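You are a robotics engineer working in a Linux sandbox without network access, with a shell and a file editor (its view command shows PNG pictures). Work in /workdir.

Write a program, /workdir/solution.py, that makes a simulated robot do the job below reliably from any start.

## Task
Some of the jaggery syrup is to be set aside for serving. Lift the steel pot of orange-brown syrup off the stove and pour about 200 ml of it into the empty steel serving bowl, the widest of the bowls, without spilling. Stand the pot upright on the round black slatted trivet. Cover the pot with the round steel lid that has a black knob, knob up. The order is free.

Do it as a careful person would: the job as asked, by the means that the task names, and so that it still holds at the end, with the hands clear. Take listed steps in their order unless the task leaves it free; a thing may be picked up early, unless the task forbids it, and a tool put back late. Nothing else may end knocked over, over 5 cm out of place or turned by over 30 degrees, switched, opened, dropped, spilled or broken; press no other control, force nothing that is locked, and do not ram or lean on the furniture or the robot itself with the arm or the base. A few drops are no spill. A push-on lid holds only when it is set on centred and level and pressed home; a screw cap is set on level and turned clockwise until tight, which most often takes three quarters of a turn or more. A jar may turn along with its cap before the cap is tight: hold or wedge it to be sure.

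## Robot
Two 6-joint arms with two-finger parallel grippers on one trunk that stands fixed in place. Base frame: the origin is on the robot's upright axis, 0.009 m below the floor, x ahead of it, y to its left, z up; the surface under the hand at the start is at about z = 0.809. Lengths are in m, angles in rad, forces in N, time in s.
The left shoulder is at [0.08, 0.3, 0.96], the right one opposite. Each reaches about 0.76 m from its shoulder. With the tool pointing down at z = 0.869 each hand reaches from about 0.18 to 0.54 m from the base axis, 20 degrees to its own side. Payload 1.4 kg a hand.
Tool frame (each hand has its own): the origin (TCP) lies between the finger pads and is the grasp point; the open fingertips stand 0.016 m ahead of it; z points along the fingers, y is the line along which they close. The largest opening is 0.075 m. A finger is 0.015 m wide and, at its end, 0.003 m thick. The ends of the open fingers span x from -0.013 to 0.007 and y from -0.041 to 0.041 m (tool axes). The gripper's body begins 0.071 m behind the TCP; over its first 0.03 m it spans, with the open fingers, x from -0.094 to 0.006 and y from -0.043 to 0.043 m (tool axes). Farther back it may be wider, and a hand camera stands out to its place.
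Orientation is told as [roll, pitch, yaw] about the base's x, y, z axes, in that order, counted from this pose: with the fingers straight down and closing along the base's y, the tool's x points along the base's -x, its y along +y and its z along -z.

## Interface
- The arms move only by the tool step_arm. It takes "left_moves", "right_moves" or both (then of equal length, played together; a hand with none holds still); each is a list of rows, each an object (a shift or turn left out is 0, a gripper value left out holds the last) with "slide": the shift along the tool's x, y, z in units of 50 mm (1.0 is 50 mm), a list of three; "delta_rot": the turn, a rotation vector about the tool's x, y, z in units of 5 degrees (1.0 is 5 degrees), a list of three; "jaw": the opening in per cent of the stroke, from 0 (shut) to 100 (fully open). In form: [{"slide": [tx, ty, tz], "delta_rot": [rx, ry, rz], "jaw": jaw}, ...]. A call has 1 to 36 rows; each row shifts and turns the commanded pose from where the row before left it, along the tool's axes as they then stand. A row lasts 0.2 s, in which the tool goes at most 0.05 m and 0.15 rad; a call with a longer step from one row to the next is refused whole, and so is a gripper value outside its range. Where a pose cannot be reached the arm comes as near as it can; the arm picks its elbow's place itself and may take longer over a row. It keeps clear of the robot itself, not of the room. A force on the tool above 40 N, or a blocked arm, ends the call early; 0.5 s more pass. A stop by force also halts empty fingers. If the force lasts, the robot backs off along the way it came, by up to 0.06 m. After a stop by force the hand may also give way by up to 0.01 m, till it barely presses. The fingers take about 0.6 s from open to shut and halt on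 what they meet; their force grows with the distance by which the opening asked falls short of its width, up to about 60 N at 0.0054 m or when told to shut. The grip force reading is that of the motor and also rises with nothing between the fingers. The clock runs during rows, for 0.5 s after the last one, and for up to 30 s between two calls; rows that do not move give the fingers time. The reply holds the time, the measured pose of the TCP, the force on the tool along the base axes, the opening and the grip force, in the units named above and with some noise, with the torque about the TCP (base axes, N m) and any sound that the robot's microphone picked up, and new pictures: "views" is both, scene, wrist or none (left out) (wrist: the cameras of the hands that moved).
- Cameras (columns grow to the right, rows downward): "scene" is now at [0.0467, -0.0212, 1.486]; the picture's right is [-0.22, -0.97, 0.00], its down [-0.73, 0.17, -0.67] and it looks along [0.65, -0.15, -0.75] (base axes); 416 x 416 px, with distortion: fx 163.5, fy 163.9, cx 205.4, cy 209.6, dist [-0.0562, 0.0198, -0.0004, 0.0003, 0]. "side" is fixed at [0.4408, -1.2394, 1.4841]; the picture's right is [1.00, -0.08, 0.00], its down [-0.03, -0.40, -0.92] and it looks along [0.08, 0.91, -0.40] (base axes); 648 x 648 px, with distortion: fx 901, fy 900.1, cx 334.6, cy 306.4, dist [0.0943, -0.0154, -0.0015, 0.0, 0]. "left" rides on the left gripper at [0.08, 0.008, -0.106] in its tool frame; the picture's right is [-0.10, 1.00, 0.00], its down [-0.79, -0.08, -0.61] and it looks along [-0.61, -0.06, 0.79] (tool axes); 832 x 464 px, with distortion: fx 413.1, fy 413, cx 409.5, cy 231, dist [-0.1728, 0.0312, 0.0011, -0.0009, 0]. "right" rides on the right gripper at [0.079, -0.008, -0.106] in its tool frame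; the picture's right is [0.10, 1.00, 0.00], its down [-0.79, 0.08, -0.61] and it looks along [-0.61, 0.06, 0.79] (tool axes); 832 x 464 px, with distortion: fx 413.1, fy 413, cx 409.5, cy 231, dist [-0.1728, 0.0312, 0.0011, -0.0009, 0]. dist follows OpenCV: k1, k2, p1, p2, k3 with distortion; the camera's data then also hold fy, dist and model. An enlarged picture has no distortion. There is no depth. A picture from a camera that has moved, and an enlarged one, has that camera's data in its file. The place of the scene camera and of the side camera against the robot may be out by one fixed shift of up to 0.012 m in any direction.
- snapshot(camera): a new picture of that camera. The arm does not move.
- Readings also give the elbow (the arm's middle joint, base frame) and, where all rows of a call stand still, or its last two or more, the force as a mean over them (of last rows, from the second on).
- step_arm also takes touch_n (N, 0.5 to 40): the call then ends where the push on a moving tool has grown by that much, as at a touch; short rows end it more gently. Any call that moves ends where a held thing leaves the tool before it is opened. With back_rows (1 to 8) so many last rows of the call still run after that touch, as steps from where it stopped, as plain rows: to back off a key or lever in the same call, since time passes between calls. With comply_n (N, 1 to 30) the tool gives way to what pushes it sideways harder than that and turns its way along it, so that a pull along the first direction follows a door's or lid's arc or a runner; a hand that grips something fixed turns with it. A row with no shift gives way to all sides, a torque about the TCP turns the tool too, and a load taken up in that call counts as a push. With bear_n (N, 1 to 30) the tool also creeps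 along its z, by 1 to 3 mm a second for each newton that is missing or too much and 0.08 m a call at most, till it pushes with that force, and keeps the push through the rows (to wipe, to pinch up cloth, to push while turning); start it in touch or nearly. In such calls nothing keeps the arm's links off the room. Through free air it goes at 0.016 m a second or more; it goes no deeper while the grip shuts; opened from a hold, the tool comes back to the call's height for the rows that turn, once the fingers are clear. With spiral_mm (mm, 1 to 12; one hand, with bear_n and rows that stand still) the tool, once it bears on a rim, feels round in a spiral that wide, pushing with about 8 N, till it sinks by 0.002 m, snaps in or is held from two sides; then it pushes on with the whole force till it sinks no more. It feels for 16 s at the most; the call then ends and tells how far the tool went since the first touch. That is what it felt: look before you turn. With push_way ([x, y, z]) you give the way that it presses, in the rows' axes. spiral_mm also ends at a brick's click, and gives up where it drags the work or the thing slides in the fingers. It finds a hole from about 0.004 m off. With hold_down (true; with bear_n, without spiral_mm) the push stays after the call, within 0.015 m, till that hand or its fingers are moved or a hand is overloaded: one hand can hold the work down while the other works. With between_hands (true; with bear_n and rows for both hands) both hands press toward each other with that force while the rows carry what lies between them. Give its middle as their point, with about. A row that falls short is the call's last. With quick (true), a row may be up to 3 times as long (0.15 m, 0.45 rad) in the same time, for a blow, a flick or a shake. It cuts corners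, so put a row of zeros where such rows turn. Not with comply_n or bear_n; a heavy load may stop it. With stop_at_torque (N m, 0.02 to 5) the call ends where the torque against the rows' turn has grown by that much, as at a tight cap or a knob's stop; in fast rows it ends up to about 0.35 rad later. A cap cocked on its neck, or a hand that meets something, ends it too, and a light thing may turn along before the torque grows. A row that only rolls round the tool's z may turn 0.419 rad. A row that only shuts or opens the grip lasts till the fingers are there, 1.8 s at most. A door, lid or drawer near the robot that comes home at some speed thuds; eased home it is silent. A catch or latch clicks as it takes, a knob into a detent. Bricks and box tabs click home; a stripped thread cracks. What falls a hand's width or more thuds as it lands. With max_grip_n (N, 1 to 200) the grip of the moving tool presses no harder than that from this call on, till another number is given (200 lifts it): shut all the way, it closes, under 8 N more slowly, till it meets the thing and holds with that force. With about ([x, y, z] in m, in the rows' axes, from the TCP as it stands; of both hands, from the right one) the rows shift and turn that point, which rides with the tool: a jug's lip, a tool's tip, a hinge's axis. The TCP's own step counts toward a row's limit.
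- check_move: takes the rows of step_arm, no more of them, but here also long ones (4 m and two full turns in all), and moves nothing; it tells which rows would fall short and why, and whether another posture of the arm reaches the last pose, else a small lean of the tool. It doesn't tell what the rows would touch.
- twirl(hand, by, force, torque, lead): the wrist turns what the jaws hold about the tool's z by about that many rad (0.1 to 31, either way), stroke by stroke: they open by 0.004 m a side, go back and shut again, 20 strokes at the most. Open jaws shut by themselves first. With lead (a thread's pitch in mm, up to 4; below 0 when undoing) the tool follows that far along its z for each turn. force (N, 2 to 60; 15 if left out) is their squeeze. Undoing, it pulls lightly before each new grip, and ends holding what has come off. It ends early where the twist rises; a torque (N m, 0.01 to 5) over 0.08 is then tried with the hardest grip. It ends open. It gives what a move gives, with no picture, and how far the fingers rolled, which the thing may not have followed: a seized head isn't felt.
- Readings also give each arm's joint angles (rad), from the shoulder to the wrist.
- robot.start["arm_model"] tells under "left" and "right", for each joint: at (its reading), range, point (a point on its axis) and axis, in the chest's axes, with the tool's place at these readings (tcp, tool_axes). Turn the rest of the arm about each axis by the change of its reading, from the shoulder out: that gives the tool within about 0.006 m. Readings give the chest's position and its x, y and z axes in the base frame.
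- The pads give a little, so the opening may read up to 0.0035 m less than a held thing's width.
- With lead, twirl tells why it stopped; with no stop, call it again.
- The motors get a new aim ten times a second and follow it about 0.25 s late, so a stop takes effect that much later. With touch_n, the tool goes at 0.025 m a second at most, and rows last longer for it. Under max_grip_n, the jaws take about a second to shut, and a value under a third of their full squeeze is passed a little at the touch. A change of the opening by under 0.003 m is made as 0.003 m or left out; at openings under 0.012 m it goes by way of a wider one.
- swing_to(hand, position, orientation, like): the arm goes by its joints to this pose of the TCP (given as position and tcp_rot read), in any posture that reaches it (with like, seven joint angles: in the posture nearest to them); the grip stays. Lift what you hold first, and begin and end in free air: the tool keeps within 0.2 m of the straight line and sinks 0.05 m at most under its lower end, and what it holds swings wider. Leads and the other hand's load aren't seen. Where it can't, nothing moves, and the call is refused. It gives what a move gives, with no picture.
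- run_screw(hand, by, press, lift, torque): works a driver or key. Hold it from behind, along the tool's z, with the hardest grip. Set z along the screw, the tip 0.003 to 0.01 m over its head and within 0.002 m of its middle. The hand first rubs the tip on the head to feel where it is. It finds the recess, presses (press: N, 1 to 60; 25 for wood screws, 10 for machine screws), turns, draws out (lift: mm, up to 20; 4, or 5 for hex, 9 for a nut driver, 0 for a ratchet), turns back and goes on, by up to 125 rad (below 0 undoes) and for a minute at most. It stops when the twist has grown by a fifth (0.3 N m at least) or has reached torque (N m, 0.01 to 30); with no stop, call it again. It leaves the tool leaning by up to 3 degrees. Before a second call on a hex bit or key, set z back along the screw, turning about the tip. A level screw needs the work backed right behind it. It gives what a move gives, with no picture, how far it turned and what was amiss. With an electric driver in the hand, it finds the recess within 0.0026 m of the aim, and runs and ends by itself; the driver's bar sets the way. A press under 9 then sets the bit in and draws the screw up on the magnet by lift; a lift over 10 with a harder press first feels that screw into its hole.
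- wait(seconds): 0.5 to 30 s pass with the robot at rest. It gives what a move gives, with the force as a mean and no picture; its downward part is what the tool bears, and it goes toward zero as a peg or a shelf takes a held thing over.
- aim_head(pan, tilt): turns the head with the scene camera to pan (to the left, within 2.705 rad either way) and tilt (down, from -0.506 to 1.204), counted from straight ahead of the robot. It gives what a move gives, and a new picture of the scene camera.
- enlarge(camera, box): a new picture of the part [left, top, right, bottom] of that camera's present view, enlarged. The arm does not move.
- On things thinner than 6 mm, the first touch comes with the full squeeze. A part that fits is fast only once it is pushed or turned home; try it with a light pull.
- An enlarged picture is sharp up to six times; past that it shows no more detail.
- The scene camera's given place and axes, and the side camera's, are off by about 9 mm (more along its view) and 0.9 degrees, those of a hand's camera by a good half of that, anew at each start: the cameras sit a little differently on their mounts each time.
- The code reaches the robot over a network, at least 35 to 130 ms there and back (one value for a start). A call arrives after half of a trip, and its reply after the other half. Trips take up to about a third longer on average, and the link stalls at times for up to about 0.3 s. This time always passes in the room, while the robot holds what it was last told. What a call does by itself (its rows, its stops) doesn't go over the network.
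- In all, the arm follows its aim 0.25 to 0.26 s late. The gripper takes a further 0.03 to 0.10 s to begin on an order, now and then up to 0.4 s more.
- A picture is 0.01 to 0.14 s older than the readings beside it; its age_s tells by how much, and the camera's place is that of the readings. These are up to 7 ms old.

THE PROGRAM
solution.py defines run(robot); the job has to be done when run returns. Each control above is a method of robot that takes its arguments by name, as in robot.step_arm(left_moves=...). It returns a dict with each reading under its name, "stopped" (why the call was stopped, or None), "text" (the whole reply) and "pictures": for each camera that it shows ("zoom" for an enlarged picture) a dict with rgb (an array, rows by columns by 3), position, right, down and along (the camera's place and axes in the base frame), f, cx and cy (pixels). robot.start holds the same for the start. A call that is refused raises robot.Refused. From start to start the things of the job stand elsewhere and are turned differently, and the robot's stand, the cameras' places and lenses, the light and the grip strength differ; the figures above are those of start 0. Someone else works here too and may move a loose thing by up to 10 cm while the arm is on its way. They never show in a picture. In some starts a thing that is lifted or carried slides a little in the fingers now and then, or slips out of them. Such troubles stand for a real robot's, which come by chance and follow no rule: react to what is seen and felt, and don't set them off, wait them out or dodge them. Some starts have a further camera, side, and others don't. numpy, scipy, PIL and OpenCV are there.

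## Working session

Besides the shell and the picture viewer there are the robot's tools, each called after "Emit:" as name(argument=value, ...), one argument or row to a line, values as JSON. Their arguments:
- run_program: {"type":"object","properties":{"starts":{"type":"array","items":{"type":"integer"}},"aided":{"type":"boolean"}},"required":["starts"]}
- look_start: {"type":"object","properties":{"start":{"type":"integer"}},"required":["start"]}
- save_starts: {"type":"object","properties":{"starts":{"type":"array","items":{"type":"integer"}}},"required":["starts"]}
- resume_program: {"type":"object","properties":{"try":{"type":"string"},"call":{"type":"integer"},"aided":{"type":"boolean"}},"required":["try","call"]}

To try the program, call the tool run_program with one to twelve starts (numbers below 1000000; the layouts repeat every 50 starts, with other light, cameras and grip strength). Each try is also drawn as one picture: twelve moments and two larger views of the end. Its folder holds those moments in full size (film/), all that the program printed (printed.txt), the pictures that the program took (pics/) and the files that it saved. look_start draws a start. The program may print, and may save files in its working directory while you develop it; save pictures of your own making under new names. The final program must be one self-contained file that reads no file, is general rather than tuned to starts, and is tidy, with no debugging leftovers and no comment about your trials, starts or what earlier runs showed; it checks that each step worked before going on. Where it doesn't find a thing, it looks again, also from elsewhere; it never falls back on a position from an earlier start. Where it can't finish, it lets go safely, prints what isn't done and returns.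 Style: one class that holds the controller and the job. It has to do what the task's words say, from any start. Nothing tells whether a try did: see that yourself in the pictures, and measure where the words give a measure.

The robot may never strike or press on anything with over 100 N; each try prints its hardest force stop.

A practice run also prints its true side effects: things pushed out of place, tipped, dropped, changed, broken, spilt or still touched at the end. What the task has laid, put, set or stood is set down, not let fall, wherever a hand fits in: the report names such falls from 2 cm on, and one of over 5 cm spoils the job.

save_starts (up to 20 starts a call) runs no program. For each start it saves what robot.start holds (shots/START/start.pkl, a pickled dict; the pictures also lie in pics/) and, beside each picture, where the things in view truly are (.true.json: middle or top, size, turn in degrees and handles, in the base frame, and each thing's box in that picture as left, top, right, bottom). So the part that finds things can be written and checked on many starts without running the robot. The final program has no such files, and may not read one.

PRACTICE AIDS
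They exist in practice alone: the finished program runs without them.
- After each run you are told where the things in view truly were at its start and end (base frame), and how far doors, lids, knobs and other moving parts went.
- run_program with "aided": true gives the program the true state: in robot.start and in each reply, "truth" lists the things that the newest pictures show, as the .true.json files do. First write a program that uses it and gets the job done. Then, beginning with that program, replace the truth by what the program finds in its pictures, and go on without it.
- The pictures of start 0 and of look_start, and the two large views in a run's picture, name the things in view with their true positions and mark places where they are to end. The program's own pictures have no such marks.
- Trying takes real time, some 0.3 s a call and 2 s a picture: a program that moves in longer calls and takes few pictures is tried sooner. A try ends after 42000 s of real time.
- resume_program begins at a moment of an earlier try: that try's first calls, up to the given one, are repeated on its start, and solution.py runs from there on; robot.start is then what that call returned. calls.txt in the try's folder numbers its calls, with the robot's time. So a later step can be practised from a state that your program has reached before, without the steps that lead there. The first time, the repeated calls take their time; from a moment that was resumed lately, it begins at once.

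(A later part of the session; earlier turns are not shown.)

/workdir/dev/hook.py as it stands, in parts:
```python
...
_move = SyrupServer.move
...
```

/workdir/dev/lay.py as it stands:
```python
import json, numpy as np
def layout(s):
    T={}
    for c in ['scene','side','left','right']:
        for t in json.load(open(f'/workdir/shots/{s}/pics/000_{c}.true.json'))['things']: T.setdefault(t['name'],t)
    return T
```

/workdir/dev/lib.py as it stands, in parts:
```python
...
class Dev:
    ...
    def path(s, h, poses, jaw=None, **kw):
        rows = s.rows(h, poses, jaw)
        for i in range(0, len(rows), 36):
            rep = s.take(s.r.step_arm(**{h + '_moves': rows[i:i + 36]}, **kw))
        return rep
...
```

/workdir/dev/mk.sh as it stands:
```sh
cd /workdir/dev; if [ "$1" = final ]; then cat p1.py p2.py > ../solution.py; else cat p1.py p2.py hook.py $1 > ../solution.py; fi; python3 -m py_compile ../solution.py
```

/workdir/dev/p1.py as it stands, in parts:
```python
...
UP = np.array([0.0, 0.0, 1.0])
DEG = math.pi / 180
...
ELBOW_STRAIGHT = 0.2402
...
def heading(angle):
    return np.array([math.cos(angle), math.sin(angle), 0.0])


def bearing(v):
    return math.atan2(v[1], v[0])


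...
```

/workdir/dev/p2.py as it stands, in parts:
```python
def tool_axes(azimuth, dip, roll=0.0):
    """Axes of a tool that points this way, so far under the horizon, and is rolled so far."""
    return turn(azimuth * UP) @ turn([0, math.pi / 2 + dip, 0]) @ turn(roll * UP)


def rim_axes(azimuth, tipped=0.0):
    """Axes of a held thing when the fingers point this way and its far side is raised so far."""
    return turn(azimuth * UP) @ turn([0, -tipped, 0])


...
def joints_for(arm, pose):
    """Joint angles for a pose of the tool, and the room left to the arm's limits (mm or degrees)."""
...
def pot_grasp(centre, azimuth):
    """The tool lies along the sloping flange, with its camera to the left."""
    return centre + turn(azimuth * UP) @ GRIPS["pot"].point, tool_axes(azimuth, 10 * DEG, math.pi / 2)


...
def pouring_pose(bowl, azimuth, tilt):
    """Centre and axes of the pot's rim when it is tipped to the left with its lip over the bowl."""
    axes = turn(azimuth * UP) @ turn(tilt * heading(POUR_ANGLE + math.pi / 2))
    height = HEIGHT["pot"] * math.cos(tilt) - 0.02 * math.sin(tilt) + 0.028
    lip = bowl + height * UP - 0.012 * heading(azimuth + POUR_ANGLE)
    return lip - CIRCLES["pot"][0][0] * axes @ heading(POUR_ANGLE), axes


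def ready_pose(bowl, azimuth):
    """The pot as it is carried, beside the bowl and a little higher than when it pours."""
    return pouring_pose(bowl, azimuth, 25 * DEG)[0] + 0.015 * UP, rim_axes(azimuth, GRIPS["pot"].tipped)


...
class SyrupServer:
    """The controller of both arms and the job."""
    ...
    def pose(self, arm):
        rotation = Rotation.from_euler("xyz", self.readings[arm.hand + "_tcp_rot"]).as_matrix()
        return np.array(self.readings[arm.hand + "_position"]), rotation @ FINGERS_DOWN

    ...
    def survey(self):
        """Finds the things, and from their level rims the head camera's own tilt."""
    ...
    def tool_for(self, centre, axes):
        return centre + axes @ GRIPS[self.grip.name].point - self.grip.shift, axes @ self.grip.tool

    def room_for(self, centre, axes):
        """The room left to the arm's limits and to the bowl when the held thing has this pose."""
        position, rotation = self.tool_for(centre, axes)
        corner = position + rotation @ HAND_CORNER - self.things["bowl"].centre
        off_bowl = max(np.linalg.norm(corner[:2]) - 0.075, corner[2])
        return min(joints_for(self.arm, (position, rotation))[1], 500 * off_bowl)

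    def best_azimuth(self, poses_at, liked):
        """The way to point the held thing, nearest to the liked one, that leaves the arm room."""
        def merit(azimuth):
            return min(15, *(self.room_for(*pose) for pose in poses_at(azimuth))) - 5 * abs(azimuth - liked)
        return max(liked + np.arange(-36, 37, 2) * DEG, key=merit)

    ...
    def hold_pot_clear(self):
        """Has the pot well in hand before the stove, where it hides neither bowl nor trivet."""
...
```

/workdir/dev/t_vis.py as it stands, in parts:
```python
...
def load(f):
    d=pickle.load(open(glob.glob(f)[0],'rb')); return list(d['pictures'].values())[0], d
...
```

Emit:
run_program(
  starts=[20,23,4,21,15,28],
  aided=true,
)

```text
start 20: the program ran to its end; ended at 340 s after 166 calls; force stops 0; side effects: pan support rear was pushed out of place; serving bowl was pushed out of place; pan support right was pushed out of place; cooker was pushed out of place; picture: runs/022_start20/film.png
truly, at the start (base frame, m): steel pot middle [0.671, -0.012, 0.973], turned -90.0 degrees; steel serving bowl middle [0.378, -0.229, 0.818], turned 147.0 degrees; trivet middle [0.311, -0.012, 0.798], turned -19.0 degrees; steel pot lid middle [0.382, 0.208, 0.804], turned -90.0 degrees; rear burner knob middle [0.521, -0.237, 0.846], turned to 0.0 degrees (shut 0.0, open 170.0); wire strainer middle [0.515, 0.35, 0.815], turned -87.0 degrees; right burner knob middle [0.521, -0.402, 0.846], turned to 0.0 degrees (shut 0.0, open 170.0); pot tongs middle [0.616, 0.255, 0.796], turned -82.0 degrees; tongs arm middle [0.635, 0.243, 0.798], turned to 9.0 degrees (shut 0.0, open 32.0); left burner knob middle [0.522, -0.072, 0.846], turned to 0.0 degrees (shut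 0.0, open 170.0); pan support middle [0.671, -0.462, 0.915], turned -90.0 degrees; burner head middle [0.671, -0.462, 0.908], turned -90.0 degrees; small steel bowl middle [0.717, 0.373, 0.81], turned -90.0 degrees; small steel bowl middle [0.662, 0.493, 0.81], turned -90.0 degrees; pressure cooker middle [0.647, -0.521, 0.994], turned -112.0 degrees; pan support middle [0.776, -0.238, 0.915], turned -90.0 degrees
truly, at the end (base frame, m): steel pot middle [0.316, -0.011, 0.843], turned -90.0 degrees; steel serving bowl middle [0.391, -0.34, 0.818], turned 176.0 degrees; trivet middle [0.311, -0.012, 0.798], turned -19.0 degrees; steel pot lid middle [0.382, 0.208, 0.804], turned -90.0 degrees
truly, parts that move: rear burner knob turns from 0 (shut) to 170 (open) degrees: 0 at the start, 0 to 0 on the way, 0 at the end; right burner knob turns from 0 (shut) to 170 (open) degrees: 0 at the start, 0 to 0 on the way, 0 at the end; tongs arm turns from 0 (shut) to 32 (open) degrees: 9 at the start, 9 to 9 on the way, 9 at the end; left burner knob turns from 0 (shut) to 170 (open) degrees: 0 at the start, 0 to 0 on the way, 0 at the end; right vessel cupboard door turns from 0 (shut) to 108 (open) degrees: 0 at the start, 0 to 0 on the way, 0 at the end
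XX grasp RuntimeError('the fingers missed the pot')
XX take_pot RuntimeError('the fingers missed the pot')
XX stand_pot RuntimeError('the fingers missed the pot')
   !! 150 step_arm None ["right hand out of reach, approached as far as the arm can: row 22 (row 22: the arm would meet the robot's body; short by 0.006 m and 0.035 rad)"]
XX grasp RuntimeError('the fingers missed the pot')
XX take_pot RuntimeError('the fingers missed the pot')
XX stand_pot RuntimeError('the fingers missed the pot')
Not done, as the fingers missed the pot: stand the pot on the trivet, cover the pot.

start 23: the program ran to its end; ended at 170 s after 104 calls; force stops 0; side effects: none; picture: runs/022_start23/film.png
truly, at the start (base frame, m): steel pot middle [0.747, 0.076, 0.975], turned -84.0 degrees; steel serving bowl middle [0.466, -0.202, 0.82], turned -95.0 degrees; trivet middle [0.342, 0.07, 0.801], turned 131.0 degrees; steel pot lid middle [0.355, 0.36, 0.806], turned -40.0 degrees; wire strainer middle [0.551, 0.419, 0.817], turned -81.0 degrees; right burner knob middle [0.642, -0.328, 0.848], turned to 0.0 degrees (shut 0.0, open 170.0); rear burner knob middle [0.624, -0.164, 0.848], turned to 0.0 degrees (shut 0.0, open 170.0); pot tongs middle [0.663, 0.335, 0.798], turned -76.0 degrees; tongs arm middle [0.683, 0.326, 0.8], turned to 9.0 degrees (shut 0.0, open 32.0); left burner knob middle [0.605, 0.0, 0.848], turned to 0.0 degrees (shut 0.0, open 170.0); small steel bowl middle [0.75, 0.464, 0.812], turned -84.0 degrees; small steel bowl middle [0.682, 0.577, 0.812], turned -84.0 degrees; pan support middle [0.797, -0.371, 0.917], turned -84.0 degrees; burner head middle [0.747, 0.076, 0.91], turned -84.0 degrees; pan support middle [0.749, 0.074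, 0.917], turned -84.0 degrees; pressure cooker middle [0.78, -0.432, 0.996], turned -106.0 degrees
truly, at the end (base frame, m): steel pot middle [0.35, 0.07, 0.845], turned -82.0 degrees; steel serving bowl middle [0.466, -0.202, 0.82], turned -95.0 degrees; trivet middle [0.342, 0.07, 0.801], turned 131.0 degrees; steel pot lid middle [0.35, 0.069, 0.892], turned -91.0 degrees
truly, parts that move: right burner knob turns from 0 (shut) to 170 (open) degrees: 0 at the start, 0 to 0 on the way, 0 at the end; rear burner knob turns from 0 (shut) to 170 (open) degrees: 0 at the start, 0 to 0 on the way, 0 at the end; tongs arm turns from 0 (shut) to 32 (open) degrees: 9 at the start, 9 to 9 on the way, 9 at the end; left burner knob turns from 0 (shut) to 170 (open) degrees: 0 at the start, 0 to 0 on the way, 0 at the end; left vessel cupboard door turns from 0 (shut) to 108 (open) degrees: 0 at the start, 0 to 0 on the way, 0 at the end
Done: about 200 ml are in the bowl, and the covered pot stands on the trivet.

start 4: the program ran to its end; ended at 159 s after 101 calls; force stops 0; side effects: none; picture: runs/022_start4/film.png
truly, at the start (base frame, m): steel pot middle [0.768, -0.028, 0.973], turned -93.0 degrees; steel serving bowl middle [0.417, -0.25, 0.818], turned 74.0 degrees; trivet middle [0.409, 0.047, 0.798], turned 145.0 degrees; steel pot lid middle [0.439, 0.32, 0.804], turned -91.0 degrees; rear burner knob middle [0.608, -0.246, 0.846], turned to 0.0 degrees (shut 0.0, open 170.0); wire strainer middle [0.63, 0.341, 0.815], turned -90.0 degrees; left burner knob middle [0.616, -0.081, 0.846], turned to 0.0 degrees (shut 0.0, open 170.0); pot tongs middle [0.726, 0.241, 0.796], turned -85.0 degrees; tongs arm middle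 [0.745, 0.228, 0.798], turned to 9.0 degrees (shut 0.0, open 32.0); pressure cooker middle [0.719, -0.535, 0.993], turned -115.0 degrees; small steel bowl middle [0.784, 0.477, 0.81], turned -93.0 degrees
truly, at the end (base frame, m): steel pot middle [0.412, 0.041, 0.843], turned -79.0 degrees; steel serving bowl middle [0.417, -0.25, 0.818], turned 74.0 degrees; trivet middle [0.409, 0.047, 0.798], turned 145.0 degrees; steel pot lid middle [0.412, 0.041, 0.889], turned -130.0 degrees
truly, parts that move: rear burner knob turns from 0 (shut) to 170 (open) degrees: 0 at the start, 0 to 0 on the way, 0 at the end; left burner knob turns from 0 (shut) to 170 (open) degrees: 0 at the start, 0 to 0 on the way, 0 at the end; tongs arm turns from 0 (shut) to 32 (open) degrees: 9 at the start, 9 to 9 on the way, 9 at the end; right burner knob turns from 0 (shut) to 170 (open) degrees: 0 at the start, 0 to 0 on the way, 0 at the end; left vessel cupboard door turns from 0 (shut) to 108 (open) degrees: 0 at the start, 0 to 0 on the way, 0 at the end
Done: about 200 ml are in the bowl, and the covered pot stands on the trivet.

start 21: the program ran to its end; ended at 219 s after 133 calls; force stops 1, the hardest at 40 N; side effects: spilled 347 ml or g; something was spilt; picture: runs/022_start21/film.png
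truly, at the start (base frame, m): steel pot middle [0.758, -0.03, 0.974], turned -84.0 degrees; steel serving bowl middle [0.518, -0.374, 0.819], turned -105.0 degrees; trivet middle [0.373, -0.08, 0.799], turned 8.0 degrees; steel pot lid middle [0.383, 0.141, 0.805], turned 133.0 degrees; wire strainer middle [0.567, 0.315, 0.816], turned -81.0 degrees; rear burner knob middle [0.631, -0.268, 0.847], turned to 0.0 degrees (shut 0.0, open 170.0); left burner knob middle [0.615, -0.104, 0.847], turned to 0.0 degrees (shut 0.0, open 170.0); pot tongs middle [0.677, 0.23, 0.797], turned -76.0 degrees; tongs arm middle [0.697, 0.22, 0.799], turned to 9.0 degrees (shut 0.0, open 32.0); small steel bowl middle [0.766, 0.358, 0.811], turned -84.0 degrees; pan support middle [0.802, -0.478, 0.916], turned -84.0 degrees; steel plate middle [0.587, 0.692, 0.802], turned -84.0 degrees
truly, at the end (base frame, m): steel pot middle [0.373, -0.082, 0.844], turned -110.0 degrees; steel serving bowl middle [0.532, -0.337, 0.819], turned -114.0 degrees; trivet middle [0.372, -0.077, 0.799], turned 9.0 degrees; steel pot lid middle [0.372, -0.083, 0.89], turned 108.0 degrees
truly, parts that move: rear burner knob turns from 0 (shut) to 170 (open) degrees: 0 at the start, 0 to 0 on the way, -0 at the end; left burner knob turns from 0 (shut) to 170 (open) degrees: 0 at the start, 0 to 0 on the way, -0 at the end; tongs arm turns from 0 (shut) to 32 (open) degrees: 9 at the start, 9 to 9 on the way, 9 at the end; right burner knob turns from 0 (shut) to 170 (open) degrees: 0 at the start, 0 to 0 on the way, 0 at the end; right vessel cupboard door turns from 0 (shut) to 108 (open) degrees: -0 at the start, -0 to -0 on the way, -0 at the end; left vessel cupboard door turns from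 0 (shut) to 108 (open) degrees: 0 at the start, 0 to 0 on the way, 0 at the end
   !! 45 step_arm stopped in row 8 (left hand): the force on the tool passed its limit at 40 N (the readings are from after the stop); the commanded pose is now the measured one []
XX carry_over RuntimeError('stopped in row 8 (left hand): the force on the tool passed its limit at 40 N (the readings are from after the stop); the commanded pose is now the measured one')
XX pour RuntimeError('stopped in row 8 (left hand): the force on the tool passed its limit at 40 N (the readings are from after the stop); the commanded pose is now the measured one')
   !! 47 step_arm stopped in row 14 (left hand): the held thing left the tool; the commanded pose is now the measured one []
XX carry_over RuntimeError('the load left the fingers')
XX pour RuntimeError('the load left the fingers')
Done: about 200 ml are in the bowl, and the covered pot stands on the trivet.

start 15: the program ran to its end; ended at 166 s after 102 calls; force stops 0; side effects: none; picture: runs/022_start15/film.png
truly, at the start (base frame, m): steel pot middle [0.72, -0.097, 0.976], turned -86.0 degrees; steel serving bowl middle [0.502, -0.311, 0.821], turned -60.0 degrees; trivet middle [0.372, -0.116, 0.802], turned 68.0 degrees; steel pot lid middle [0.325, 0.123, 0.808], turned -149.0 degrees; wire strainer middle [0.538, 0.253, 0.819], turned -83.0 degrees; rear burner knob middle [0.588, -0.333, 0.849], turned to 0.0 degrees (shut 0.0, open 170.0); left burner knob middle [0.576, -0.168, 0.849], turned to 0.0 degrees (shut 0.0, open 170.0); right burner knob middle [0.601, -0.497, 0.849], turned to 0.0 degrees (shut 0.0, open 170.0); pot tongs middle [0.646, 0.165, 0.8], turned -78.0 degrees; small steel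 bowl middle [0.674, 0.406, 0.813], turned -86.0 degrees; tongs arm middle [0.666, 0.155, 0.801], turned to 9.0 degrees (shut 0.0, open 32.0); small steel bowl middle [0.738, 0.29, 0.813], turned -86.0 degrees; steel plate middle [0.567, 0.628, 0.804], turned -86.0 degrees; burner head middle [0.72, -0.097, 0.912], turned -86.0 degrees; pan support middle [0.722, -0.099, 0.918], turned -86.0 degrees; pan support middle [0.754, -0.546, 0.918], turned -86.0 degrees
truly, at the end (base frame, m): steel pot middle [0.376, -0.12, 0.847], turned -102.0 degrees; steel serving bowl middle [0.502, -0.311, 0.821], turned -60.0 degrees; trivet middle [0.372, -0.116, 0.802], turned 68.0 degrees; steel pot lid middle [0.375, -0.122, 0.893], turned -167.0 degrees
truly, parts that move: rear burner knob turns from 0 (shut) to 170 (open) degrees: 0 at the start, 0 to 0 on the way, 0 at the end; left burner knob turns from 0 (shut) to 170 (open) degrees: 0 at the start, 0 to 0 on the way, 0 at the end; right burner knob turns from 0 (shut) to 170 (open) degrees: 0 at the start, 0 to 0 on the way, 0 at the end; tongs arm turns from 0 (shut) to 32 (open) degrees: 9 at the start, 9 to 9 on the way, 9 at the end; left vessel cupboard door turns from 0 (shut) to 108 (open) degrees: 0 at the start, 0 to 0 on the way, 0 at the end
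Done: about 200 ml are in the bowl, and the covered pot stands on the trivet.

start 28: the program ran to its end; ended at 233 s after 141 calls; force stops 0; side effects: spilled 198 ml or g; trivet was pushed out of place; something was spilt; picture: runs/022_start28/film.png
truly, at the start (base frame, m): steel pot middle [0.776, -0.058, 0.985], turned -87.0 degrees; steel serving bowl middle [0.489, -0.343, 0.83], turned -80.0 degrees; trivet middle [0.546, -0.086, 0.81], turned -81.0 degrees; steel pot lid middle [0.354, 0.184, 0.816], turned 19.0 degrees; wire strainer middle [0.598, 0.294, 0.827], turned -84.0 degrees; rear burner knob middle [0.641, -0.292, 0.858], turned to 0.0 degrees (shut 0.0, open 170.0); left burner knob middle [0.631, -0.127, 0.858], turned to 0.0 degrees (shut 0.0, open 170.0); right burner knob middle [0.651, -0.457, 0.858], turned to 0.0 degrees (shut 0.0, open 170.0); pot tongs middle [0.705, 0.205, 0.808], turned -79.0 degrees; tongs arm middle [0.725, 0.194, 0.81], turned to 9.0 degrees (shut 0.0, open 32.0); small steel bowl middle [0.799, 0.329, 0.822], turned -87.0 degrees; steel plate middle [0.633, 0.669, 0.813], turned -87.0 degrees; burner head middle [0.776, -0.058, 0.92], turned -87.0 degrees; pan support middle [0.778, -0.061, 0.927], turned -87.0 degrees
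truly, at the end (base frame, m): steel pot middle [0.393, -0.103, 0.84], turned -76.0 degrees; steel serving bowl middle [0.489, -0.343, 0.83], turned -80.0 degrees; trivet middle [0.555, -0.118, 0.835], turned -80.0 degrees; steel pot lid middle [0.375, 0.166, 0.816], turned 24.0 degrees
truly, parts that move: rear burner knob turns from 0 (shut) to 170 (open) degrees: 0 at the start, 0 to 0 on the way, 0 at the end; left burner knob turns from 0 (shut) to 170 (open) degrees: 0 at the start, 0 to 0.1 on the way, 0.1 at the end; right burner knob turns from 0 (shut) to 170 (open) degrees: 0 at the start, 0 to 0 on the way, 0 at the end; tongs arm turns from 0 (shut) to 32 (open) degrees: 9 at the start, 9 to 9 on the way, 9 at the end; left vessel cupboard door turns from 0 (shut) to 108 (open) degrees: 0 at the start, 0 to 0 on the way, 0 at the end
XX cover_pot RuntimeError('the lid does not come to its place')
XX cover_pot RuntimeError('the lid is not to be seen in the hand')
XX cover_pot RuntimeError('the lid is not to be seen in the hand')
XX cover_pot RuntimeError('the lid is not to be seen in the hand')
XX cover_pot RuntimeError('the lid is not to be seen in the hand')
Not done, as the lid is not to be seen in the hand: cover the pot.
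```

```bash
cd /workdir; echo == 20; awk '/>> stand_pot/{f=1} f' runs/022_start20/log.txt | sed -n 5,34p | cut -c1-200; echo == 21; grep -n "" runs/022_start21/log.txt | awk '/>> lift/{f=1} f' | head -26 | cut -c1-200
```

```text
== 20
  #64 fit trivet [0.2979 -0.0159 0.8012] d [2 -2 -2] n [0.7 0.2] lean 0.8 seen 0.99 TRUE [0.311, -0.012, 0.798] tilt 0 yaw -19.0 [0.791, 0.806]
>> carry_over # 64 [np.float64(-0.7997754915449362)]
    #65 mv l t99.6 to [0.326 0.052 1.073] room 5 err [-1 0 2] dq [0.2 -0.6 -0.2 0.6 0.3 -0.4] s [1 -1 1 1 1 -1] W 7.4 F [4.4, -3.3, -8.6] gap 0.0028
  #66 fit pot [0.3884 -0.0177 1.065] d [-1 -2 1] n [-7.4 7.3] lean 10.5 seen 0.82 TRUE [0.407, -0.02, 1.032] tilt 11 yaw -109.0 [0.973, 1.09]
  #67 fit trivet [0.2979 -0.0158 0.8012] d [-0 0 0] n [0.7 0.2] lean 0.8 seen 0.85 TRUE [0.311, -0.012, 0.798] tilt 0 yaw -19.0 [0.791, 0.806]
    #68 mv l t105.7 to [0.22 0.028 0.935] room -0 err [-1 -4 -5] dq [0.1 0.3 -0.2 1.5 -1.3 0.3] s [1 1 -1 1 1 1] W 9.4 F [0.7, 0.6, -6.8] gap 0.0028
    #69 mv l t107.1 to [0.22 0.028 0.935] room -0 err [0 1 2] dq [-0 -1.7 0.1 2.4 -0 0.7] s [0 -1 1 -1 1 -1] W 9.8 F [-0.7, -3.4, -9.2] gap 0.0028
  #70 fit pot [0.3031 -0.0161 0.9238] d [1 0 18] n [-2 -4] lean 4.5 seen 0.95 TRUE [0.318, -0.01, 0.889] tilt 5 yaw -89.0 [0.842, 0.936]
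    #71 mv l t109.3 to [0.218 0.028 0.922] room 7 err [0 -0 2] dq [-0 0 -0.5 0 0.8 0.3] s [0 -1 -1 1 -1 1] W 9.2 F [1.8, -1.2, -12.4] gap 0.0028
  #72 fit pot [0.3033 -0.0144 0.9071] d [1 2 1] n [2.2 -0.6] lean 2.3 seen 0.89 TRUE [0.316, -0.01, 0.873] tilt 2 yaw -88.0 [0.831, 0.914]
>> set_down # 72 []
    #73 mv l t113.5 to [0.222 0.023 0.906] room 7 err [0 1 -1] dq [0.1 0.7 -0.1 -0.7 0.7 -0.1] s [-1 1 -1 1 -1 1] W 9.2 F [-0.6, 2.2, -12.0] gap 0.0028
    #74 mv l t117.1 to [0.222 0.023 0.9] room 4 err [-1 0 -2] dq [0.2 1 0.4 -2 -0 -0.3] s [-1 1 1 -1 -1 1] W 0.0 F [-1.6, -0.1, -0.6] gap 0.0025
>> withdraw # 74 []
    #77 mv l t122.5 to [0.18 0.043 0.914] room -1 err [-0 -3 -0] dq [-0 0.5 -0 -1.8 -0.4 -0.5] s [1 -1 0 1 1 1] W 0.0 F [0.4, -1.4, -1.6] gap 0.0594
>> park # 77 []
   !! 78 step_arm stopped in row 3 (left hand): the arm was blocked (arm near the robot's body); the commanded pose is now the measured one []
    #78 mv l t123.5 to [0.18 0.04 1] room 17 err [-0 -0 -87] dq [5.2 23.2 26.7 -73.9 17.5 -20.1] s [-1 -1 -1 1 -1 1] W 0.0 F [-0.5, -0.5, 1.2] gap 0.0594
XX park RuntimeError("stopped in row 3 (left hand): the arm was blocked (arm near the robot's body); the commanded pose is now the measured one")
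XX stand_pot RuntimeError("stopped in row 3 (left hand): the arm was blocked (arm near the robot's body); the commanded pose is now the measured one")
>> park # 78 []
    #79 mv l t125.9 to [0.18 0.04 1] room 18 err [0 1 -3] dq [0.2 0.5 0.4 -0.2 0.7 0.5] s [-1 -1 -1 1 -1 1] W 0.0 F [-0.6, 0.4, -3.1] gap 0.0594
>> stand_pot # 80 []
>> take_pot # 80 []
  #82 fit pot [0.3018 -0.0162 0.8778] d [-0 -2 1] n [0.3 0] lean 0.3 seen 1.00 TRUE [0.315, -0.012, 0.843] tilt 0 yaw -89.0 [0.806, 0.88]
    #84 mv r t139.8 to [0.371 0.065 1.15] room 56 err [1 -2 -1] dq [-0.5 -0.2 0.4 -0.2 -0.9 0] s [1 1 -1 -1 -1 1] W 0.0 F [-1.9, -3.3, -2.5] gap 0.075
  cam offset [0.0005 0.0018 -0.0017]
   !! 86 step_arm None ["right hand out of reach, approached as far as the arm can: row 19 (row 19: the arm would meet the robot's body; short by 0.007 m and 0.052 rad)"]
    #86 mv r t144.3 to [0.217 -0.166 0.941] room -8 err [17 6 -2] dq [4.9 -1.9 -3.5 -2.6 7.4 4.5] s [-1 1 1 1 -1 -1] W 0.0 F [1.3, -1.7, 0.3] gap 0.075
  #87 fit pot [0.3196 -0.0153 0.877] d [18 1 -1] n [4.9 -1.1] lean 5.0 seen 0.81 TRUE [0.315, -0.012, 0.843] tilt 0 yaw -89.0 [0.806, 0.88]
== 21
23:>> lift # 27 []
24:    #28 mv l t42.7 to [0.678 0.006 1.028] room 25 err [1 2 4] dq [-0.2 0.1 0.2 -1.6 0.1 -0.4] s [-1 -1 -1 1 -1 -1] W 8.5 F [-6.8, 3.4, -11.3] gap 0.0026
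25:    #29 mv l t45.5 to [0.663 0.013 1.035] room 20 err [-0 -3 -1] dq [0.1 0.1 -0.3 0.6 -0.5 0] s [1 1 1 -1 -1 -1] W 8.7 F [1.6, -0.2, -5.5] gap 0.0028
26:    #30 mv l t47.3 to [0.64 0.024 1.055] room 19 err [1 -2 -4] dq [0 0.8 -0.4 -0.2 -0.3 -0.2] s [1 -1 1 -1 1 -1] W 8.5 F [6.9, -4.2, -10.3] gap 0.0028
27:  #31 fit pot [0.7308 -0.0291 1.045] d [11 -5 -12] n [-8.9 3.6] lean 9.6 seen 0.91 TRUE [0.735, -0.02, 1.013] tilt 10 yaw -86.0 [0.956, 1.071]
28:    #32 mv l t49.3 to [0.63 0.029 1.061] room 12 err [-1 1 -1] dq [-0.1 -0.3 0.4 0.2 -0.2 0.3] s [1 -1 1 -1 1 1] W 8.7 F [7.6, -4.7, -8.9] gap 0.0028
29:  #33 fit pot [0.7197 -0.0215 1.0589] d [2 -0 -1] n [-12 6.2] lean 13.5 seen 0.89 TRUE [0.725, -0.014, 1.028] tilt 14 yaw -86.0 [0.963, 1.094]
30:>> carry_over # 33 [-0.45436789743828937]
31:    #34 mv l t51.5 to [0.545 0.07 1.064] room 4 err [0 2 1] dq [-0.2 -0.1 0.2 -0.5 -0.3 0.2] s [1 -1 1 -1 1 -1] W 8.6 F [7.0, -5.1, -10.6] gap 0.0028
32:  #35 fit pot [0.6354 0.0223 1.066] d [0 2 3] n [-11.1 5.5] lean 12.4 seen 0.79 TRUE [0.639, 0.028, 1.035] tilt 13 yaw -86.0 [0.971, 1.099]
33:  #36 fit bowl [0.5125 -0.3793 0.841] d [0 -0 -0] n [-0 0] lean 0.0 seen 0.99 TRUE [0.518, -0.374, 0.819] tilt 0 yaw -105.0 [0.792, 0.846]
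34:  #37 SYRUP None tilt 0.0 t 51.5 W 8.55
35:>> carry_over # 37 [np.float64(-1.0322861663681122)]
36:    #38 mv l t56.1 to [0.399 -0.369 1.058] room 14 err [-4 -0 3] dq [0.3 -1 1.2 -0.3 0.1 -0.1] s [1 1 -1 1 1 -1] W 8.5 F [-2.9, 7.0, -6.3] gap 0.0028
37:  #39 fit pot [0.4399 -0.4531 1.0545] d [-11 1 -10] n [-7.7 11.5] lean 13.9 seen 0.94 TRUE [0.451, -0.456, 1.023] tilt 14 yaw -119.0 [0.958, 1.088]
38:    #40 mv l t58.7 to [0.41 -0.37 0.988] room 11 err [1 2 -1] dq [-0 -0.6 1.3 -0.4 0.4 -0] s [-1 1 -1 -1 -1 1] W 8.5 F [-5.9, 12.7, -5.1] gap 0.0029
39:  #41 fit pot [0.454 -0.4522 0.9794] d [-3 -0 -0] n [-6.8 11.7] lean 13.6 seen 0.93 TRUE [0.464, -0.455, 0.948] tilt 14 yaw -119.0 [0.883, 1.013]
40:>> tip_back # 41 [np.float64(-1.0322861663681122)]
41:    #42 mv l t61.3 to [0.408 -0.373 0.979] room 14 err [0 1 -7] dq [-0.1 0.3 0.7 -0.7 -0.1 0.2] s [1 -1 1 1 -1 1] W 8.5 F [-1.3, 3.3, -9.8] gap 0.0029
42:    #44 mv l t67.2 to [0.414 -0.37 0.988] room 10 err [1 -0 7] dq [-0 0.4 -1.7 0.3 0.1 0.2] s [-1 1 -1 -1 -1 -1] W 8.6 F [0.8, -3.0, -7.5] gap 0.0028
43:>> carry_over # 44 [-0.45436789743828937]
44:   !! 45 step_arm stopped in row 8 (left hand): the force on the tool passed its limit at 40 N (the readings are from after the stop); the commanded pose is now the measured one []
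45:    #45 mv l t69.4 to [0.415 -0.37 1.068] room 6 err [-3 -8 -152] dq [0.2 7.9 1.8 8.4 -0.8 1] s [-1 -1 -1 1 0 -1] W 8.6 F [-4.4, 8.1, -1.9] gap 0.0026
46:XX carry_over RuntimeError('stopped in row 8 (left hand): the force on the tool passed its limit at 40 N (the readings are from after the stop); the commanded pose is now the measured one')
47:XX pour RuntimeError('stopped in row 8 (left hand): the force on the tool passed its limit at 40 N (the readings are from after the stop); the commanded pose is now the measured one')
48:>> pour # 45 []
```

```bash
cd /workdir; echo == 28; awk '/>> stand_pot/{f=1} f' runs/022_start28/log.txt | sed -n 5,62p | cut -c1-190
```

```text
== 28
  #54 fit trivet [0.532 -0.0864 0.8177] d [-4 -6 -1] n [0.4 -0.1] lean 0.4 seen 0.93 TRUE [0.546, -0.086, 0.81] tilt 0 yaw -81.0 [0.803, 0.818]
>> carry_over # 54 [np.float64(-0.0905197134612144)]
    #55 mv l t82.4 to [0.42 -0.083 1.084] room 2 err [-0 -2 1] dq [0.1 0.1 0 -0.4 -0.7 -0.2] s [1 1 -1 -1 1 -1] W 7.0 F [2.0, -0.9, -9.9] gap 0.003
  #56 fit pot [0.5078 -0.0905 1.0899] d [-6 -1 12] n [-16.8 -2.6] lean 17.0 seen 0.89 TRUE [0.533, -0.089, 1.054] tilt 17 yaw -69.0 [0.987, 1.121]
  #57 fit trivet [0.532 -0.0866 0.8177] d [0 -0 -0] n [0.4 -0.1] lean 0.4 seen 0.64 TRUE [0.546, -0.086, 0.81] tilt 0 yaw -81.0 [0.803, 0.818]
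    #58 mv l t86.3 to [0.422 -0.082 0.937] room 13 err [-1 -1 -1] dq [0.1 0 0 0.2 -0.2 -0.1] s [1 1 1 1 0 1] W 7.0 F [-1.2, 1.8, -6.4] gap 0.003
  #59 fit pot [0.5097 -0.0793 0.9216] d [-4 9 6] n [-1.4 -0.6] lean 1.6 seen 0.84 TRUE [0.525, -0.079, 0.884] tilt 1 yaw -68.0 [0.845, 0.924]
    #60 mv l t87.9 to [0.426 -0.091 0.933] room 13 err [1 -1 -0] dq [-0.1 -0 0.1 -0.3 -0.5 0] s [0 1 -1 1 0 1] W 7.0 F [-2.9, 5.4, -5.8] gap 0.003
  #61 fit pot [0.5137 -0.0882 0.9168] d [-1 -1 0] n [-0.1 0.1] lean 0.1 seen 0.84 TRUE [0.528, -0.088, 0.879] tilt 0 yaw -68.0 [0.842, 0.917]
>> set_down # 61 []
    #62 mv l t91.0 to [0.427 -0.09 0.91] room 13 err [1 -1 -0] dq [-0.1 -0.1 0 -0 -0.6 0.2] s [-1 1 -1 -1 1 1] W 7.0 F [-2.4, 4.6, -5.6] gap 0.003
    #63 mv l t94.6 to [0.427 -0.09 0.904] room 13 err [-0 -3 1] dq [0.1 -0.2 -0.2 0.5 -0.5 -0] s [0 1 -1 -1 1 -1] W 0.0 F [-2.8, 2.3, 1.4] gap 0.003
>> withdraw # 63 []
    #66 mv l t99.7 to [0.382 -0.089 0.908] room 9 err [2 -0 7] dq [-0.2 0.1 -0.7 -1.7 0.7 -1.4] s [1 -1 1 -1 1 1] W 0.0 F [1.0, -4.1, -0.6] gap 0.0597
>> park # 66 []
    #67 mv l t102.1 to [0.384 -0.089 1] room 18 err [-1 2 1] dq [0 -0.4 -0.1 1.2 -0.1 0.6] s [-1 -1 -1 1 -1 1] W 0.0 F [0.2, -5.5, -1.5] gap 0.0597
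  #70 fit pot [0.5155 -0.0891 0.8927] d [-3 -3 1] n [0.1 0] lean 0.1 seen 0.89 TRUE [0.53, -0.089, 0.855] tilt 0 yaw -68.0 [0.818, 0.892]
>> cover_pot # 70 []
>> take_lid # 70 []
  #72 fit lid [0.3374 0.1822 0.8093] d [-1 -2 0] n [-0.1 -0.1] lean 0.1 seen 1.00 TRUE [0.354, 0.184, 0.816] tilt 0 yaw 19.0 [0.803, 0.83]
    #74 mv l t115.7 to [0.502 0.112 1.15] room 56 err [-4 0 0] dq [-0 -0.4 -0 1 -0.3 1] s [1 1 -1 -1 0 1] W 0.0 F [2.8, -0.5, 2.5] gap 0.0747
    #75 mv l t119.2 to [0.32 0.19 0.907] room 27 err [0 -1 3] dq [0.3 -0.8 0.3 -0.4 0.1 -0.2] s [1 -1 1 -1 1 -1] W 0.0 F [3.4, -0.8, -0.3] gap 0.0747
  #76 fit lid [0.3553 0.1692 0.8262] d [18 -13 17] n [-2.9 3.4] lean 4.5 seen 0.70 TRUE [0.354, 0.184, 0.816] tilt 0 yaw 19.0 [0.803, 0.83]
    #77 mv l t121.0 to [0.334 0.182 0.882] room 21 err [-1 1 -2] dq [-0.2 0.2 -0 0.2 -0.4 -0.3] s [-1 1 1 -1 -1 1] W 0.0 F [0.6, -2.1, 2.0] gap 0.0747
  #78 fit lid [0.354 0.1719 0.8253] d [3 -2 2] n [-2.9 3.4] lean 4.5 seen 0.76 TRUE [0.354, 0.184, 0.816] tilt 0 yaw 19.0 [0.803, 0.83]
    #80 mv l t125.2 to [0.347 0.177 0.842] room 19 err [-0 -0 -2] dq [0 0.5 -0.1 -0 0 0.3] s [-1 1 1 -1 -1 -1] W 0.0 F [-1.6, -0.3, 2.7] gap 0.0527
>> grasp # 80 ['lid', -0.40161354251652165]
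  #82 fit lid [0.3374 0.1821 0.8093] d [0 -0 0] n [-0.1 -0.1] lean 0.1 seen 0.68 TRUE [0.354, 0.184, 0.816] tilt 0 yaw 19.0 [0.803, 0.83]
>> lift # 82 []
    #83 mv l t128.9 to [0.347 0.177 0.846] room 19 err [-1 0 1] dq [-0 -0.3 -0 0.4 -0.2 -0.2] s [-1 -1 -1 1 -1 -1] W 1.7 F [3.4, -0.6, -3.6] gap 0.0248
    #84 mv l t130.1 to [0.347 0.177 0.852] room 20 err [0 -0 1] dq [0 -0.1 -0 -0 0.2 0.2] s [-1 -1 -1 1 -1 1] W 1.6 F [-0.8, 0.9, -4.8] gap 0.0248
    #85 mv l t132.9 to [0.329 0.185 0.968] room 37 err [-0 1 -1] dq [-0.1 -0.4 0.5 -0.4 -0 -0.4] s [-1 -1 -1 1 -1 -1] W 1.6 F [0.2, 0.5, -4.7] gap 0.0245
  #86 fit lid [0.3186 0.1905 0.9354] d [0 -1 -2] n [-0.7 -0.4] lean 0.8 seen 0.71 TRUE [0.334, 0.193, 0.943] tilt 1 yaw 19.0 [0.928, 0.957]
    #87 mv l t136.8 to [0.496 0.077 0.97] room 52 err [-0 -1 0] dq [0 0.1 -0.2 0.2 -0 0.4] s [1 1 -1 1 -1 -1] W 1.6 F [-5.7, 1.8, -3.2] gap 0.0245
  #88 fit lid [0.4864 0.0819 0.9376] d [1 2 -0] n [1.3 0.6] lean 1.4 seen 0.79 TRUE [0.502, 0.083, 0.945] tilt 2 yaw 2.0 [0.929, 0.962]
  #89 fit pot [0.5156 -0.0891 0.8927] d [0 -0 0] n [0.1 0] lean 0.1 seen 0.81 TRUE [0.53, -0.089, 0.855] tilt 0 yaw -68.0 [0.818, 0.892]
    #90 mv l t140.9 to [0.524 -0.095 0.965] room 9 err [1 2 2] dq [-0.2 -0.8 1.2 -0.7 -0.1 -0.3] s [1 1 -1 1 1 1] W 1.4 F [-7.0, 7.2, -3.9] gap 0.0245
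  #91 fit lid [0.514 -0.08 0.929] d [-2 8 -6] n [-0.5 -0.7] lean 0.9 seen 0.70 TRUE [0.528, -0.08, 0.937] tilt 1 yaw 2.0 [0.921, 0.953]
    #92 mv l t142.4 to [0.527 -0.102 0.971] room 2 err [-0 -0 -0] dq [0 0.6 -1.3 0.8 -0.1 -0.1] s [1 1 -1 1 -1 1] W 1.6 F [4.5, -3.2, -1.2] gap 0.0245
  #93 fit lid [0.5107 -0.087 0.9292] d [-4 2 -3] n [0.2 -0.5] lean 0.5 seen 0.71 TRUE [0.524, -0.087, 0.937] tilt 1 yaw 2.0 [0.922, 0.952]
    #94 mv l t143.8 to [0.531 -0.104 0.975] room -2 err [-12 10 -41] dq [-0 -2.4 11.4 -2.9 -0.1 0.2] s [-1 1 -1 0 -1 1] W 1.7 F [-4.1, 3.1, -0.7] gap 0.0245
    #95 mv l t146.3 to [0.531 -0.104 0.975] room -2 err [-10 7 -39] dq [0.1 -1 8.6 -2 0.1 0.1] s [-1 -1 -1 -1 0 -1] W 1.0 F [6.3, -5.8, 0.4] gap 0.0245
    #96 mv l t148.5 to [0.531 -0.104 0.975] room -2 err [-11 10 -41] dq [-0 -0.8 8.1 -1 -0 -0.1] s [-1 -1 -1 -1 -1 -1] W 0.8 F [-2.8, 2.9, 0.1] gap 0.0245
  #97 fit lid [0.5004 -0.0793 0.8946] d [-2 -1 3] n [1.9 -1.3] lean 2.4 seen 0.64 TRUE [0.515, -0.079, 0.903] tilt 2 yaw 2.0 [0.884, 0.922]
    #98 mv l t150.6 to [0.534 -0.104 0.972] room -20 err [-20 15 -39] dq [0.1 -1.8 9.3 -3.6 -0 0.3] s [-1 -1 -1 1 0 -1] W 1.5 F [-1.1, -0.4, 1.3] gap 0.0245
    #99 mv l t152.8 to [0.534 -0.104 0.972] room -20 err [-19 15 -40] dq [0.1 -0 5.8 -1.6 0 0.2] s [-1 -1 -1 -1 1 -1] W 1.0 F [-3.7, 1.4, 4.3] gap 0.0245
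    #100 mv l t155.1 to [0.534 -0.104 0.972] room -20 err [-21 16 -40] dq [0.1 -1.7 9.1 -2.9 -0.1 0.1] s [-1 -1 -1 -1 1 -1] W 0.9 F [-4.9, 4.4, 2.4] gap 0.0245
  #101 fit lid [0.4932 -0.0732 0.8953] d [-0 -1 3] n [3 -2.2] lean 3.7 seen 0.71 TRUE [0.508, -0.073, 0.903] tilt 4 yaw 2.0 [0.881, 0.925]
XX cover_pot RuntimeError('the lid does not come to its place')
>> cover_pot # 101 []
    #102 mv l t158.8 to [0.505 0.067 0.974] room 44 err [-19 10 -43] dq [0.1 5 -1.4 6.7 0.7 -0.4] s [-1 -1 1 -1 -1 -1] W -2.2 F [9.9, -4.8, -0.2] gap 0.0245
    #103 mv l t161.3 to [0.505 0.067 0.974] room 44 err [-10 6 -17] dq [-0.2 1.2 0.5 2.5 -0.3 -0] s [-1 -1 1 -1 -1 1] W -1.2 F [2.7, -1.3, -1.7] gap 0.0245
    #104 mv l t163.3 to [0.505 0.067 0.974] room 44 err [-1 1 -2] dq [0.1 0.4 -0.4 0.8 0.3 0.1] s [1 -1 -1 -1 1 1] W -0.9 F [1.3, 0.7, -3.9] gap 0.0245
  #105 fit lid [0.4949 0.0728 0.9398] d [11 -9 5] n [-8.1 5.2] lean 9.6 seen 0.78 TRUE [0.509, 0.074, 0.947] tilt 10 yaw 2.0 [0.912, 0.981]
    #106 mv l t165.6 to [0.497 0.075 0.97] room 26 err [-0 1 3] dq [-0.1 -0.8 0.7 -0.5 0 -0.2] s [1 1 -1 1 1 -1] W -0.8 F [-6.3, 2.8, -3.6] gap 0.0245
  #107 fit lid [0.4854 0.0822 0.9445] d [-0 0 4] n [-1 0.4] lean 1.1 seen 0.79 TRUE [0.5, 0.083, 0.952] tilt 1 yaw 1.0 [0.937, 0.968]
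  #108 fit pot [0.5154 -0.089 0.8927] d [-0 0 0] n [0.1 0] lean 0.1 seen 0.78 TRUE [0.53, -0.089, 0.855] tilt 0 yaw -68.0 [0.818, 0.892]
    #109 mv l t169.7 to [0.527 -0.096 0.962] room -55 err [-44 49 -31] dq [-0.9 -3.9 8.9 -1.3 0.3 -0.3] s [1 1 -1 -1 1 1] W -0.8 F [2.9, 1.2, 9.5] gap 0.0248
```

View /workdir/runs/022_start21/film.png

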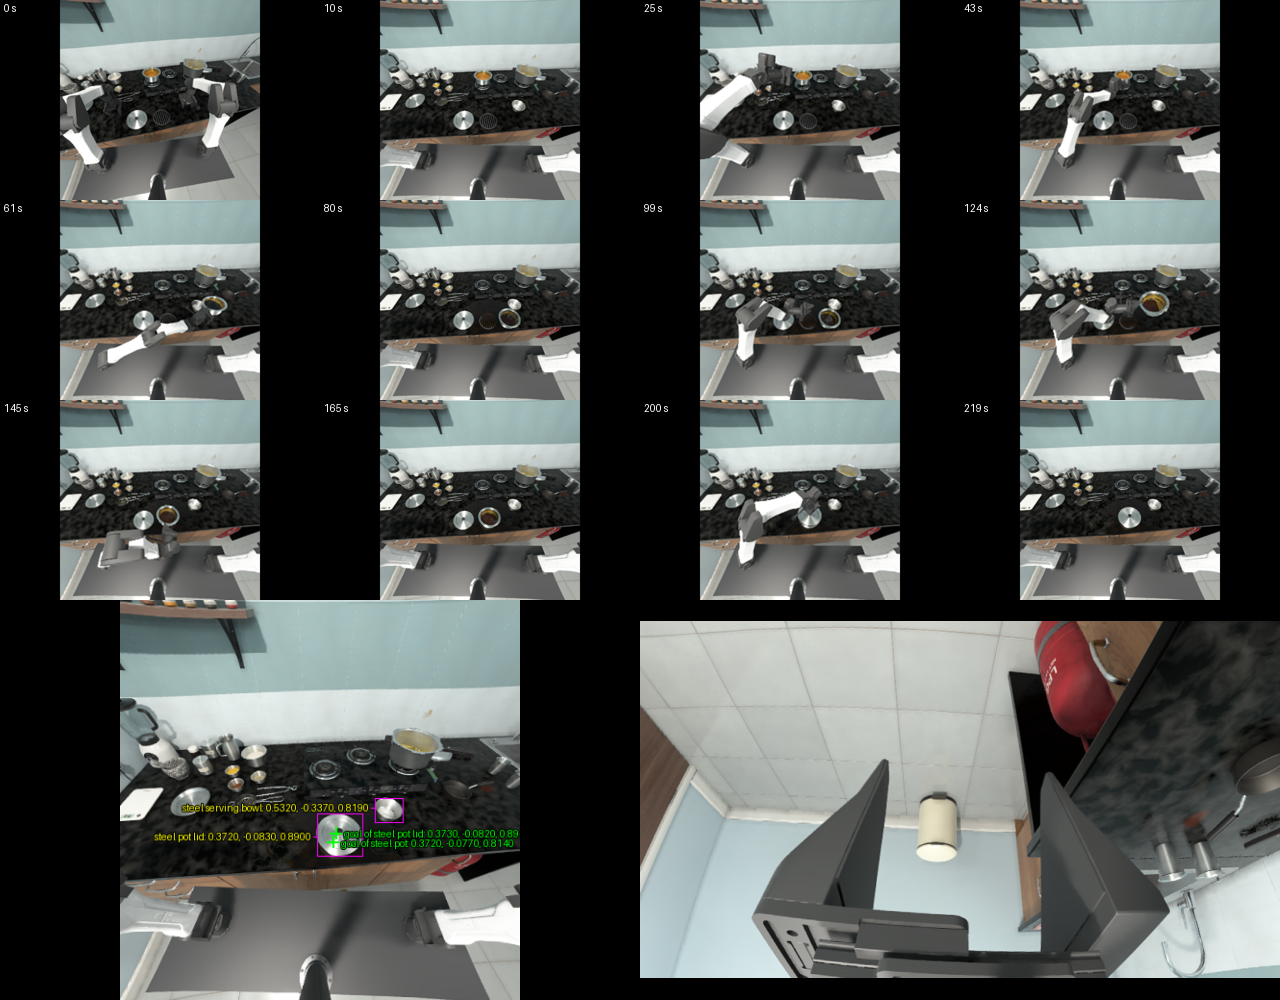

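```bash
cd /workdir; sed -n 44,47p runs/022_start21/calls.txt | cut -c1-300; cat > dev/plan4.py <<'E'
import sys, pickle; sys.path.insert(0, '/workdir/dev')
exec(open('/workdir/dev/p1.py').read() + open('/workdir/dev/p2.py').read())
from lay import layout
np.set_printoptions(precision=2, suppress=True)
for s in range(30):
    st = pickle.load(open(f'/workdir/shots/{s}/start.pkl', 'rb')); S = SyrupServer(SimpleNamespace(start=st)); arm = S.arm
    T = layout(s); pot = np.array(T['steel pot']['centre']) + [0, 0, .037]; b = np.array(T['steel serving bowl']['centre']) + [0, 0, .0275]; t = np.array(T['trivet']['centre']) + [0, 0, .0075]
    S.grip = SimpleNamespace(name='pot', tool=tool_axes(0, 7 * DEG, math.pi / 2), shift=np.array([0, 0, -.02])); S.things["bowl"] = SimpleNamespace(centre=b)
    B = lambda p: round(joints_for(arm, p)[0][2] - ELBOW_STRAIGHT, 2)
    g = max((B(pot_grasp(pot + .01 * UP, a * DEG)), a) for a in range(-60, 20))
    lk = bearing(b - [.047, -.02, 0]) - 18 * DEG; ap = S.best_azimuth(lambda a: [ready_pose(b, a)] + [pouring_pose(b, a, t * DEG) for t in (25, 45)], lk)
    r = ready_pose(b, ap)
    v = [B(S.tool_for(*p)) for p in ((np.r_[r[0][:2], pot[2] + .055], r[1]), r, pouring_pose(b, ap, 25 * DEG), pouring_pose(b, ap, 40 * DEG))]
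    if min(g[0], *v) < .9: print(s, 'grasp', g, round(bearing(pot - arm.shoulder) / DEG), 'pour', round((ap - lk) / DEG), v, 'alt+20', B(S.tool_for(*ready_pose(b, ap + 20 * DEG))), round(S.room_for(*ready_pose(b, ap + 20 * DEG))), 'alt-20', B(S.tool_for(*ready_pose(b, ap - 20 * DEG))), round(S.room_for(*ready_pose(b, ap - 20 * DEG))))
E
python3 dev/plan4.py | sed 's/np.float64//g'
```

```text
44 67.2 s step_arm
45 69.4 s step_arm
46 73.6 s step_arm
47 76.9 s step_arm
0 grasp ((0.76), -39) -31 pour 0 [(0.34), (0.49), (0.55), (0.62)] alt+20 0.0 -59 alt-20 0.99 24
5 grasp ((1.15), -34) -26 pour 0 [(0.56), (0.64), (0.69), (0.75)] alt+20 0.0 -49 alt-20 1.09 19
8 grasp ((0.95), -38) -30 pour 0 [(0.68), (0.77), (0.81), (0.86)] alt+20 0.0 -36 alt-20 1.14 19
11 grasp ((0.35), -37) -30 pour 2 [(1.13), (1.19), (1.22), (1.26)] alt+20 0.36 -10 alt-20 1.54 7
14 grasp ((0.95), -35) -27 pour 0 [(0.57), (0.67), (0.72), (0.78)] alt+20 0.0 -49 alt-20 1.13 19
15 grasp ((1.15), -37) -31 pour 0 [(0.78), (0.84), (0.88), (0.93)] alt+20 0.0 -33 alt-20 1.24 14
19 grasp ((1.2), -24) -18 pour 0 [(0.44), (0.55), (0.61), (0.68)] alt+20 0.0 -58 alt-20 1.06 21
21 grasp ((1.14), -31) -25 pour -8 [(0.42), (0.51), (0.57), (0.62)] alt+20 0.0 -47 alt-20 0.86 26
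22 grasp ((0.68), -34) -28 pour 0 [(0.68), (0.75), (0.8), (0.85)] alt+20 0.0 -42 alt-20 1.18 16
23 grasp ((1.45), -25) -18 pour 18 [(0.85), (0.9), (0.95), (1.01)] alt+20 0.0 -40 alt-20 1.48 7
28 grasp ((0.9), -33) -27 pour 0 [(0.61), (0.7), (0.74), (0.8)] alt+20 0.0 -45 alt-20 1.12 19
```

```bash
cd /workdir/dev; cat > exp_sing.py <<'E'

def _nop(self, bowl, azimuth): self.poured = 200.0; self.pour_tilt = 25 * DEG
SyrupServer.tip_till_full = _nop
def _exp(self):
    self.survey(); self.hold_pot_clear(); arm = self.arm
    az = -50 * DEG
    R = self.tool_for(UP, rim_axes(az, 0))[1]
    def at(bend, z):
        for r in np.arange(.6, .8, .0005):
            p = np.r_[(arm.shoulder + r * heading(az))[:2], z], R
            if joints_for(arm, p)[0][2] - ELBOW_STRAIGHT < bend: return p
    def go(tag, p, v=.12):
        _move(self, arm, p, v); L = self.readings
        print('EXP', tag, 'q', np.round(L['left_joint angles'][3] - ELBOW_STRAIGHT, 3), 'mine', round(joints_for(arm, self.pose(arm))[0][2] - ELBOW_STRAIGHT, 3), 'aim', round(joints_for(arm, arm.aim)[0][2] - ELBOW_STRAIGHT, 3), 'Fr', round(np.array(L['left_ft_force']) @ heading(az), 1), 'Fz', L['left_ft_force'][2])
    go('start', at(.9, 1.1))
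    for b in (.7, .55, .45, .4, .35, .3, .25, .2):
        go(f'out {b}', at(b, 1.06)); go(f'up {b}', at(b, 1.14)); go(f'in {b}', at(b + .06, 1.14)); go(f'in2 {b}', at(b + .3, 1.1))
SyrupServer.run = _exp
E
sh mk.sh exp_sing.py
```

```text
(no output)
```

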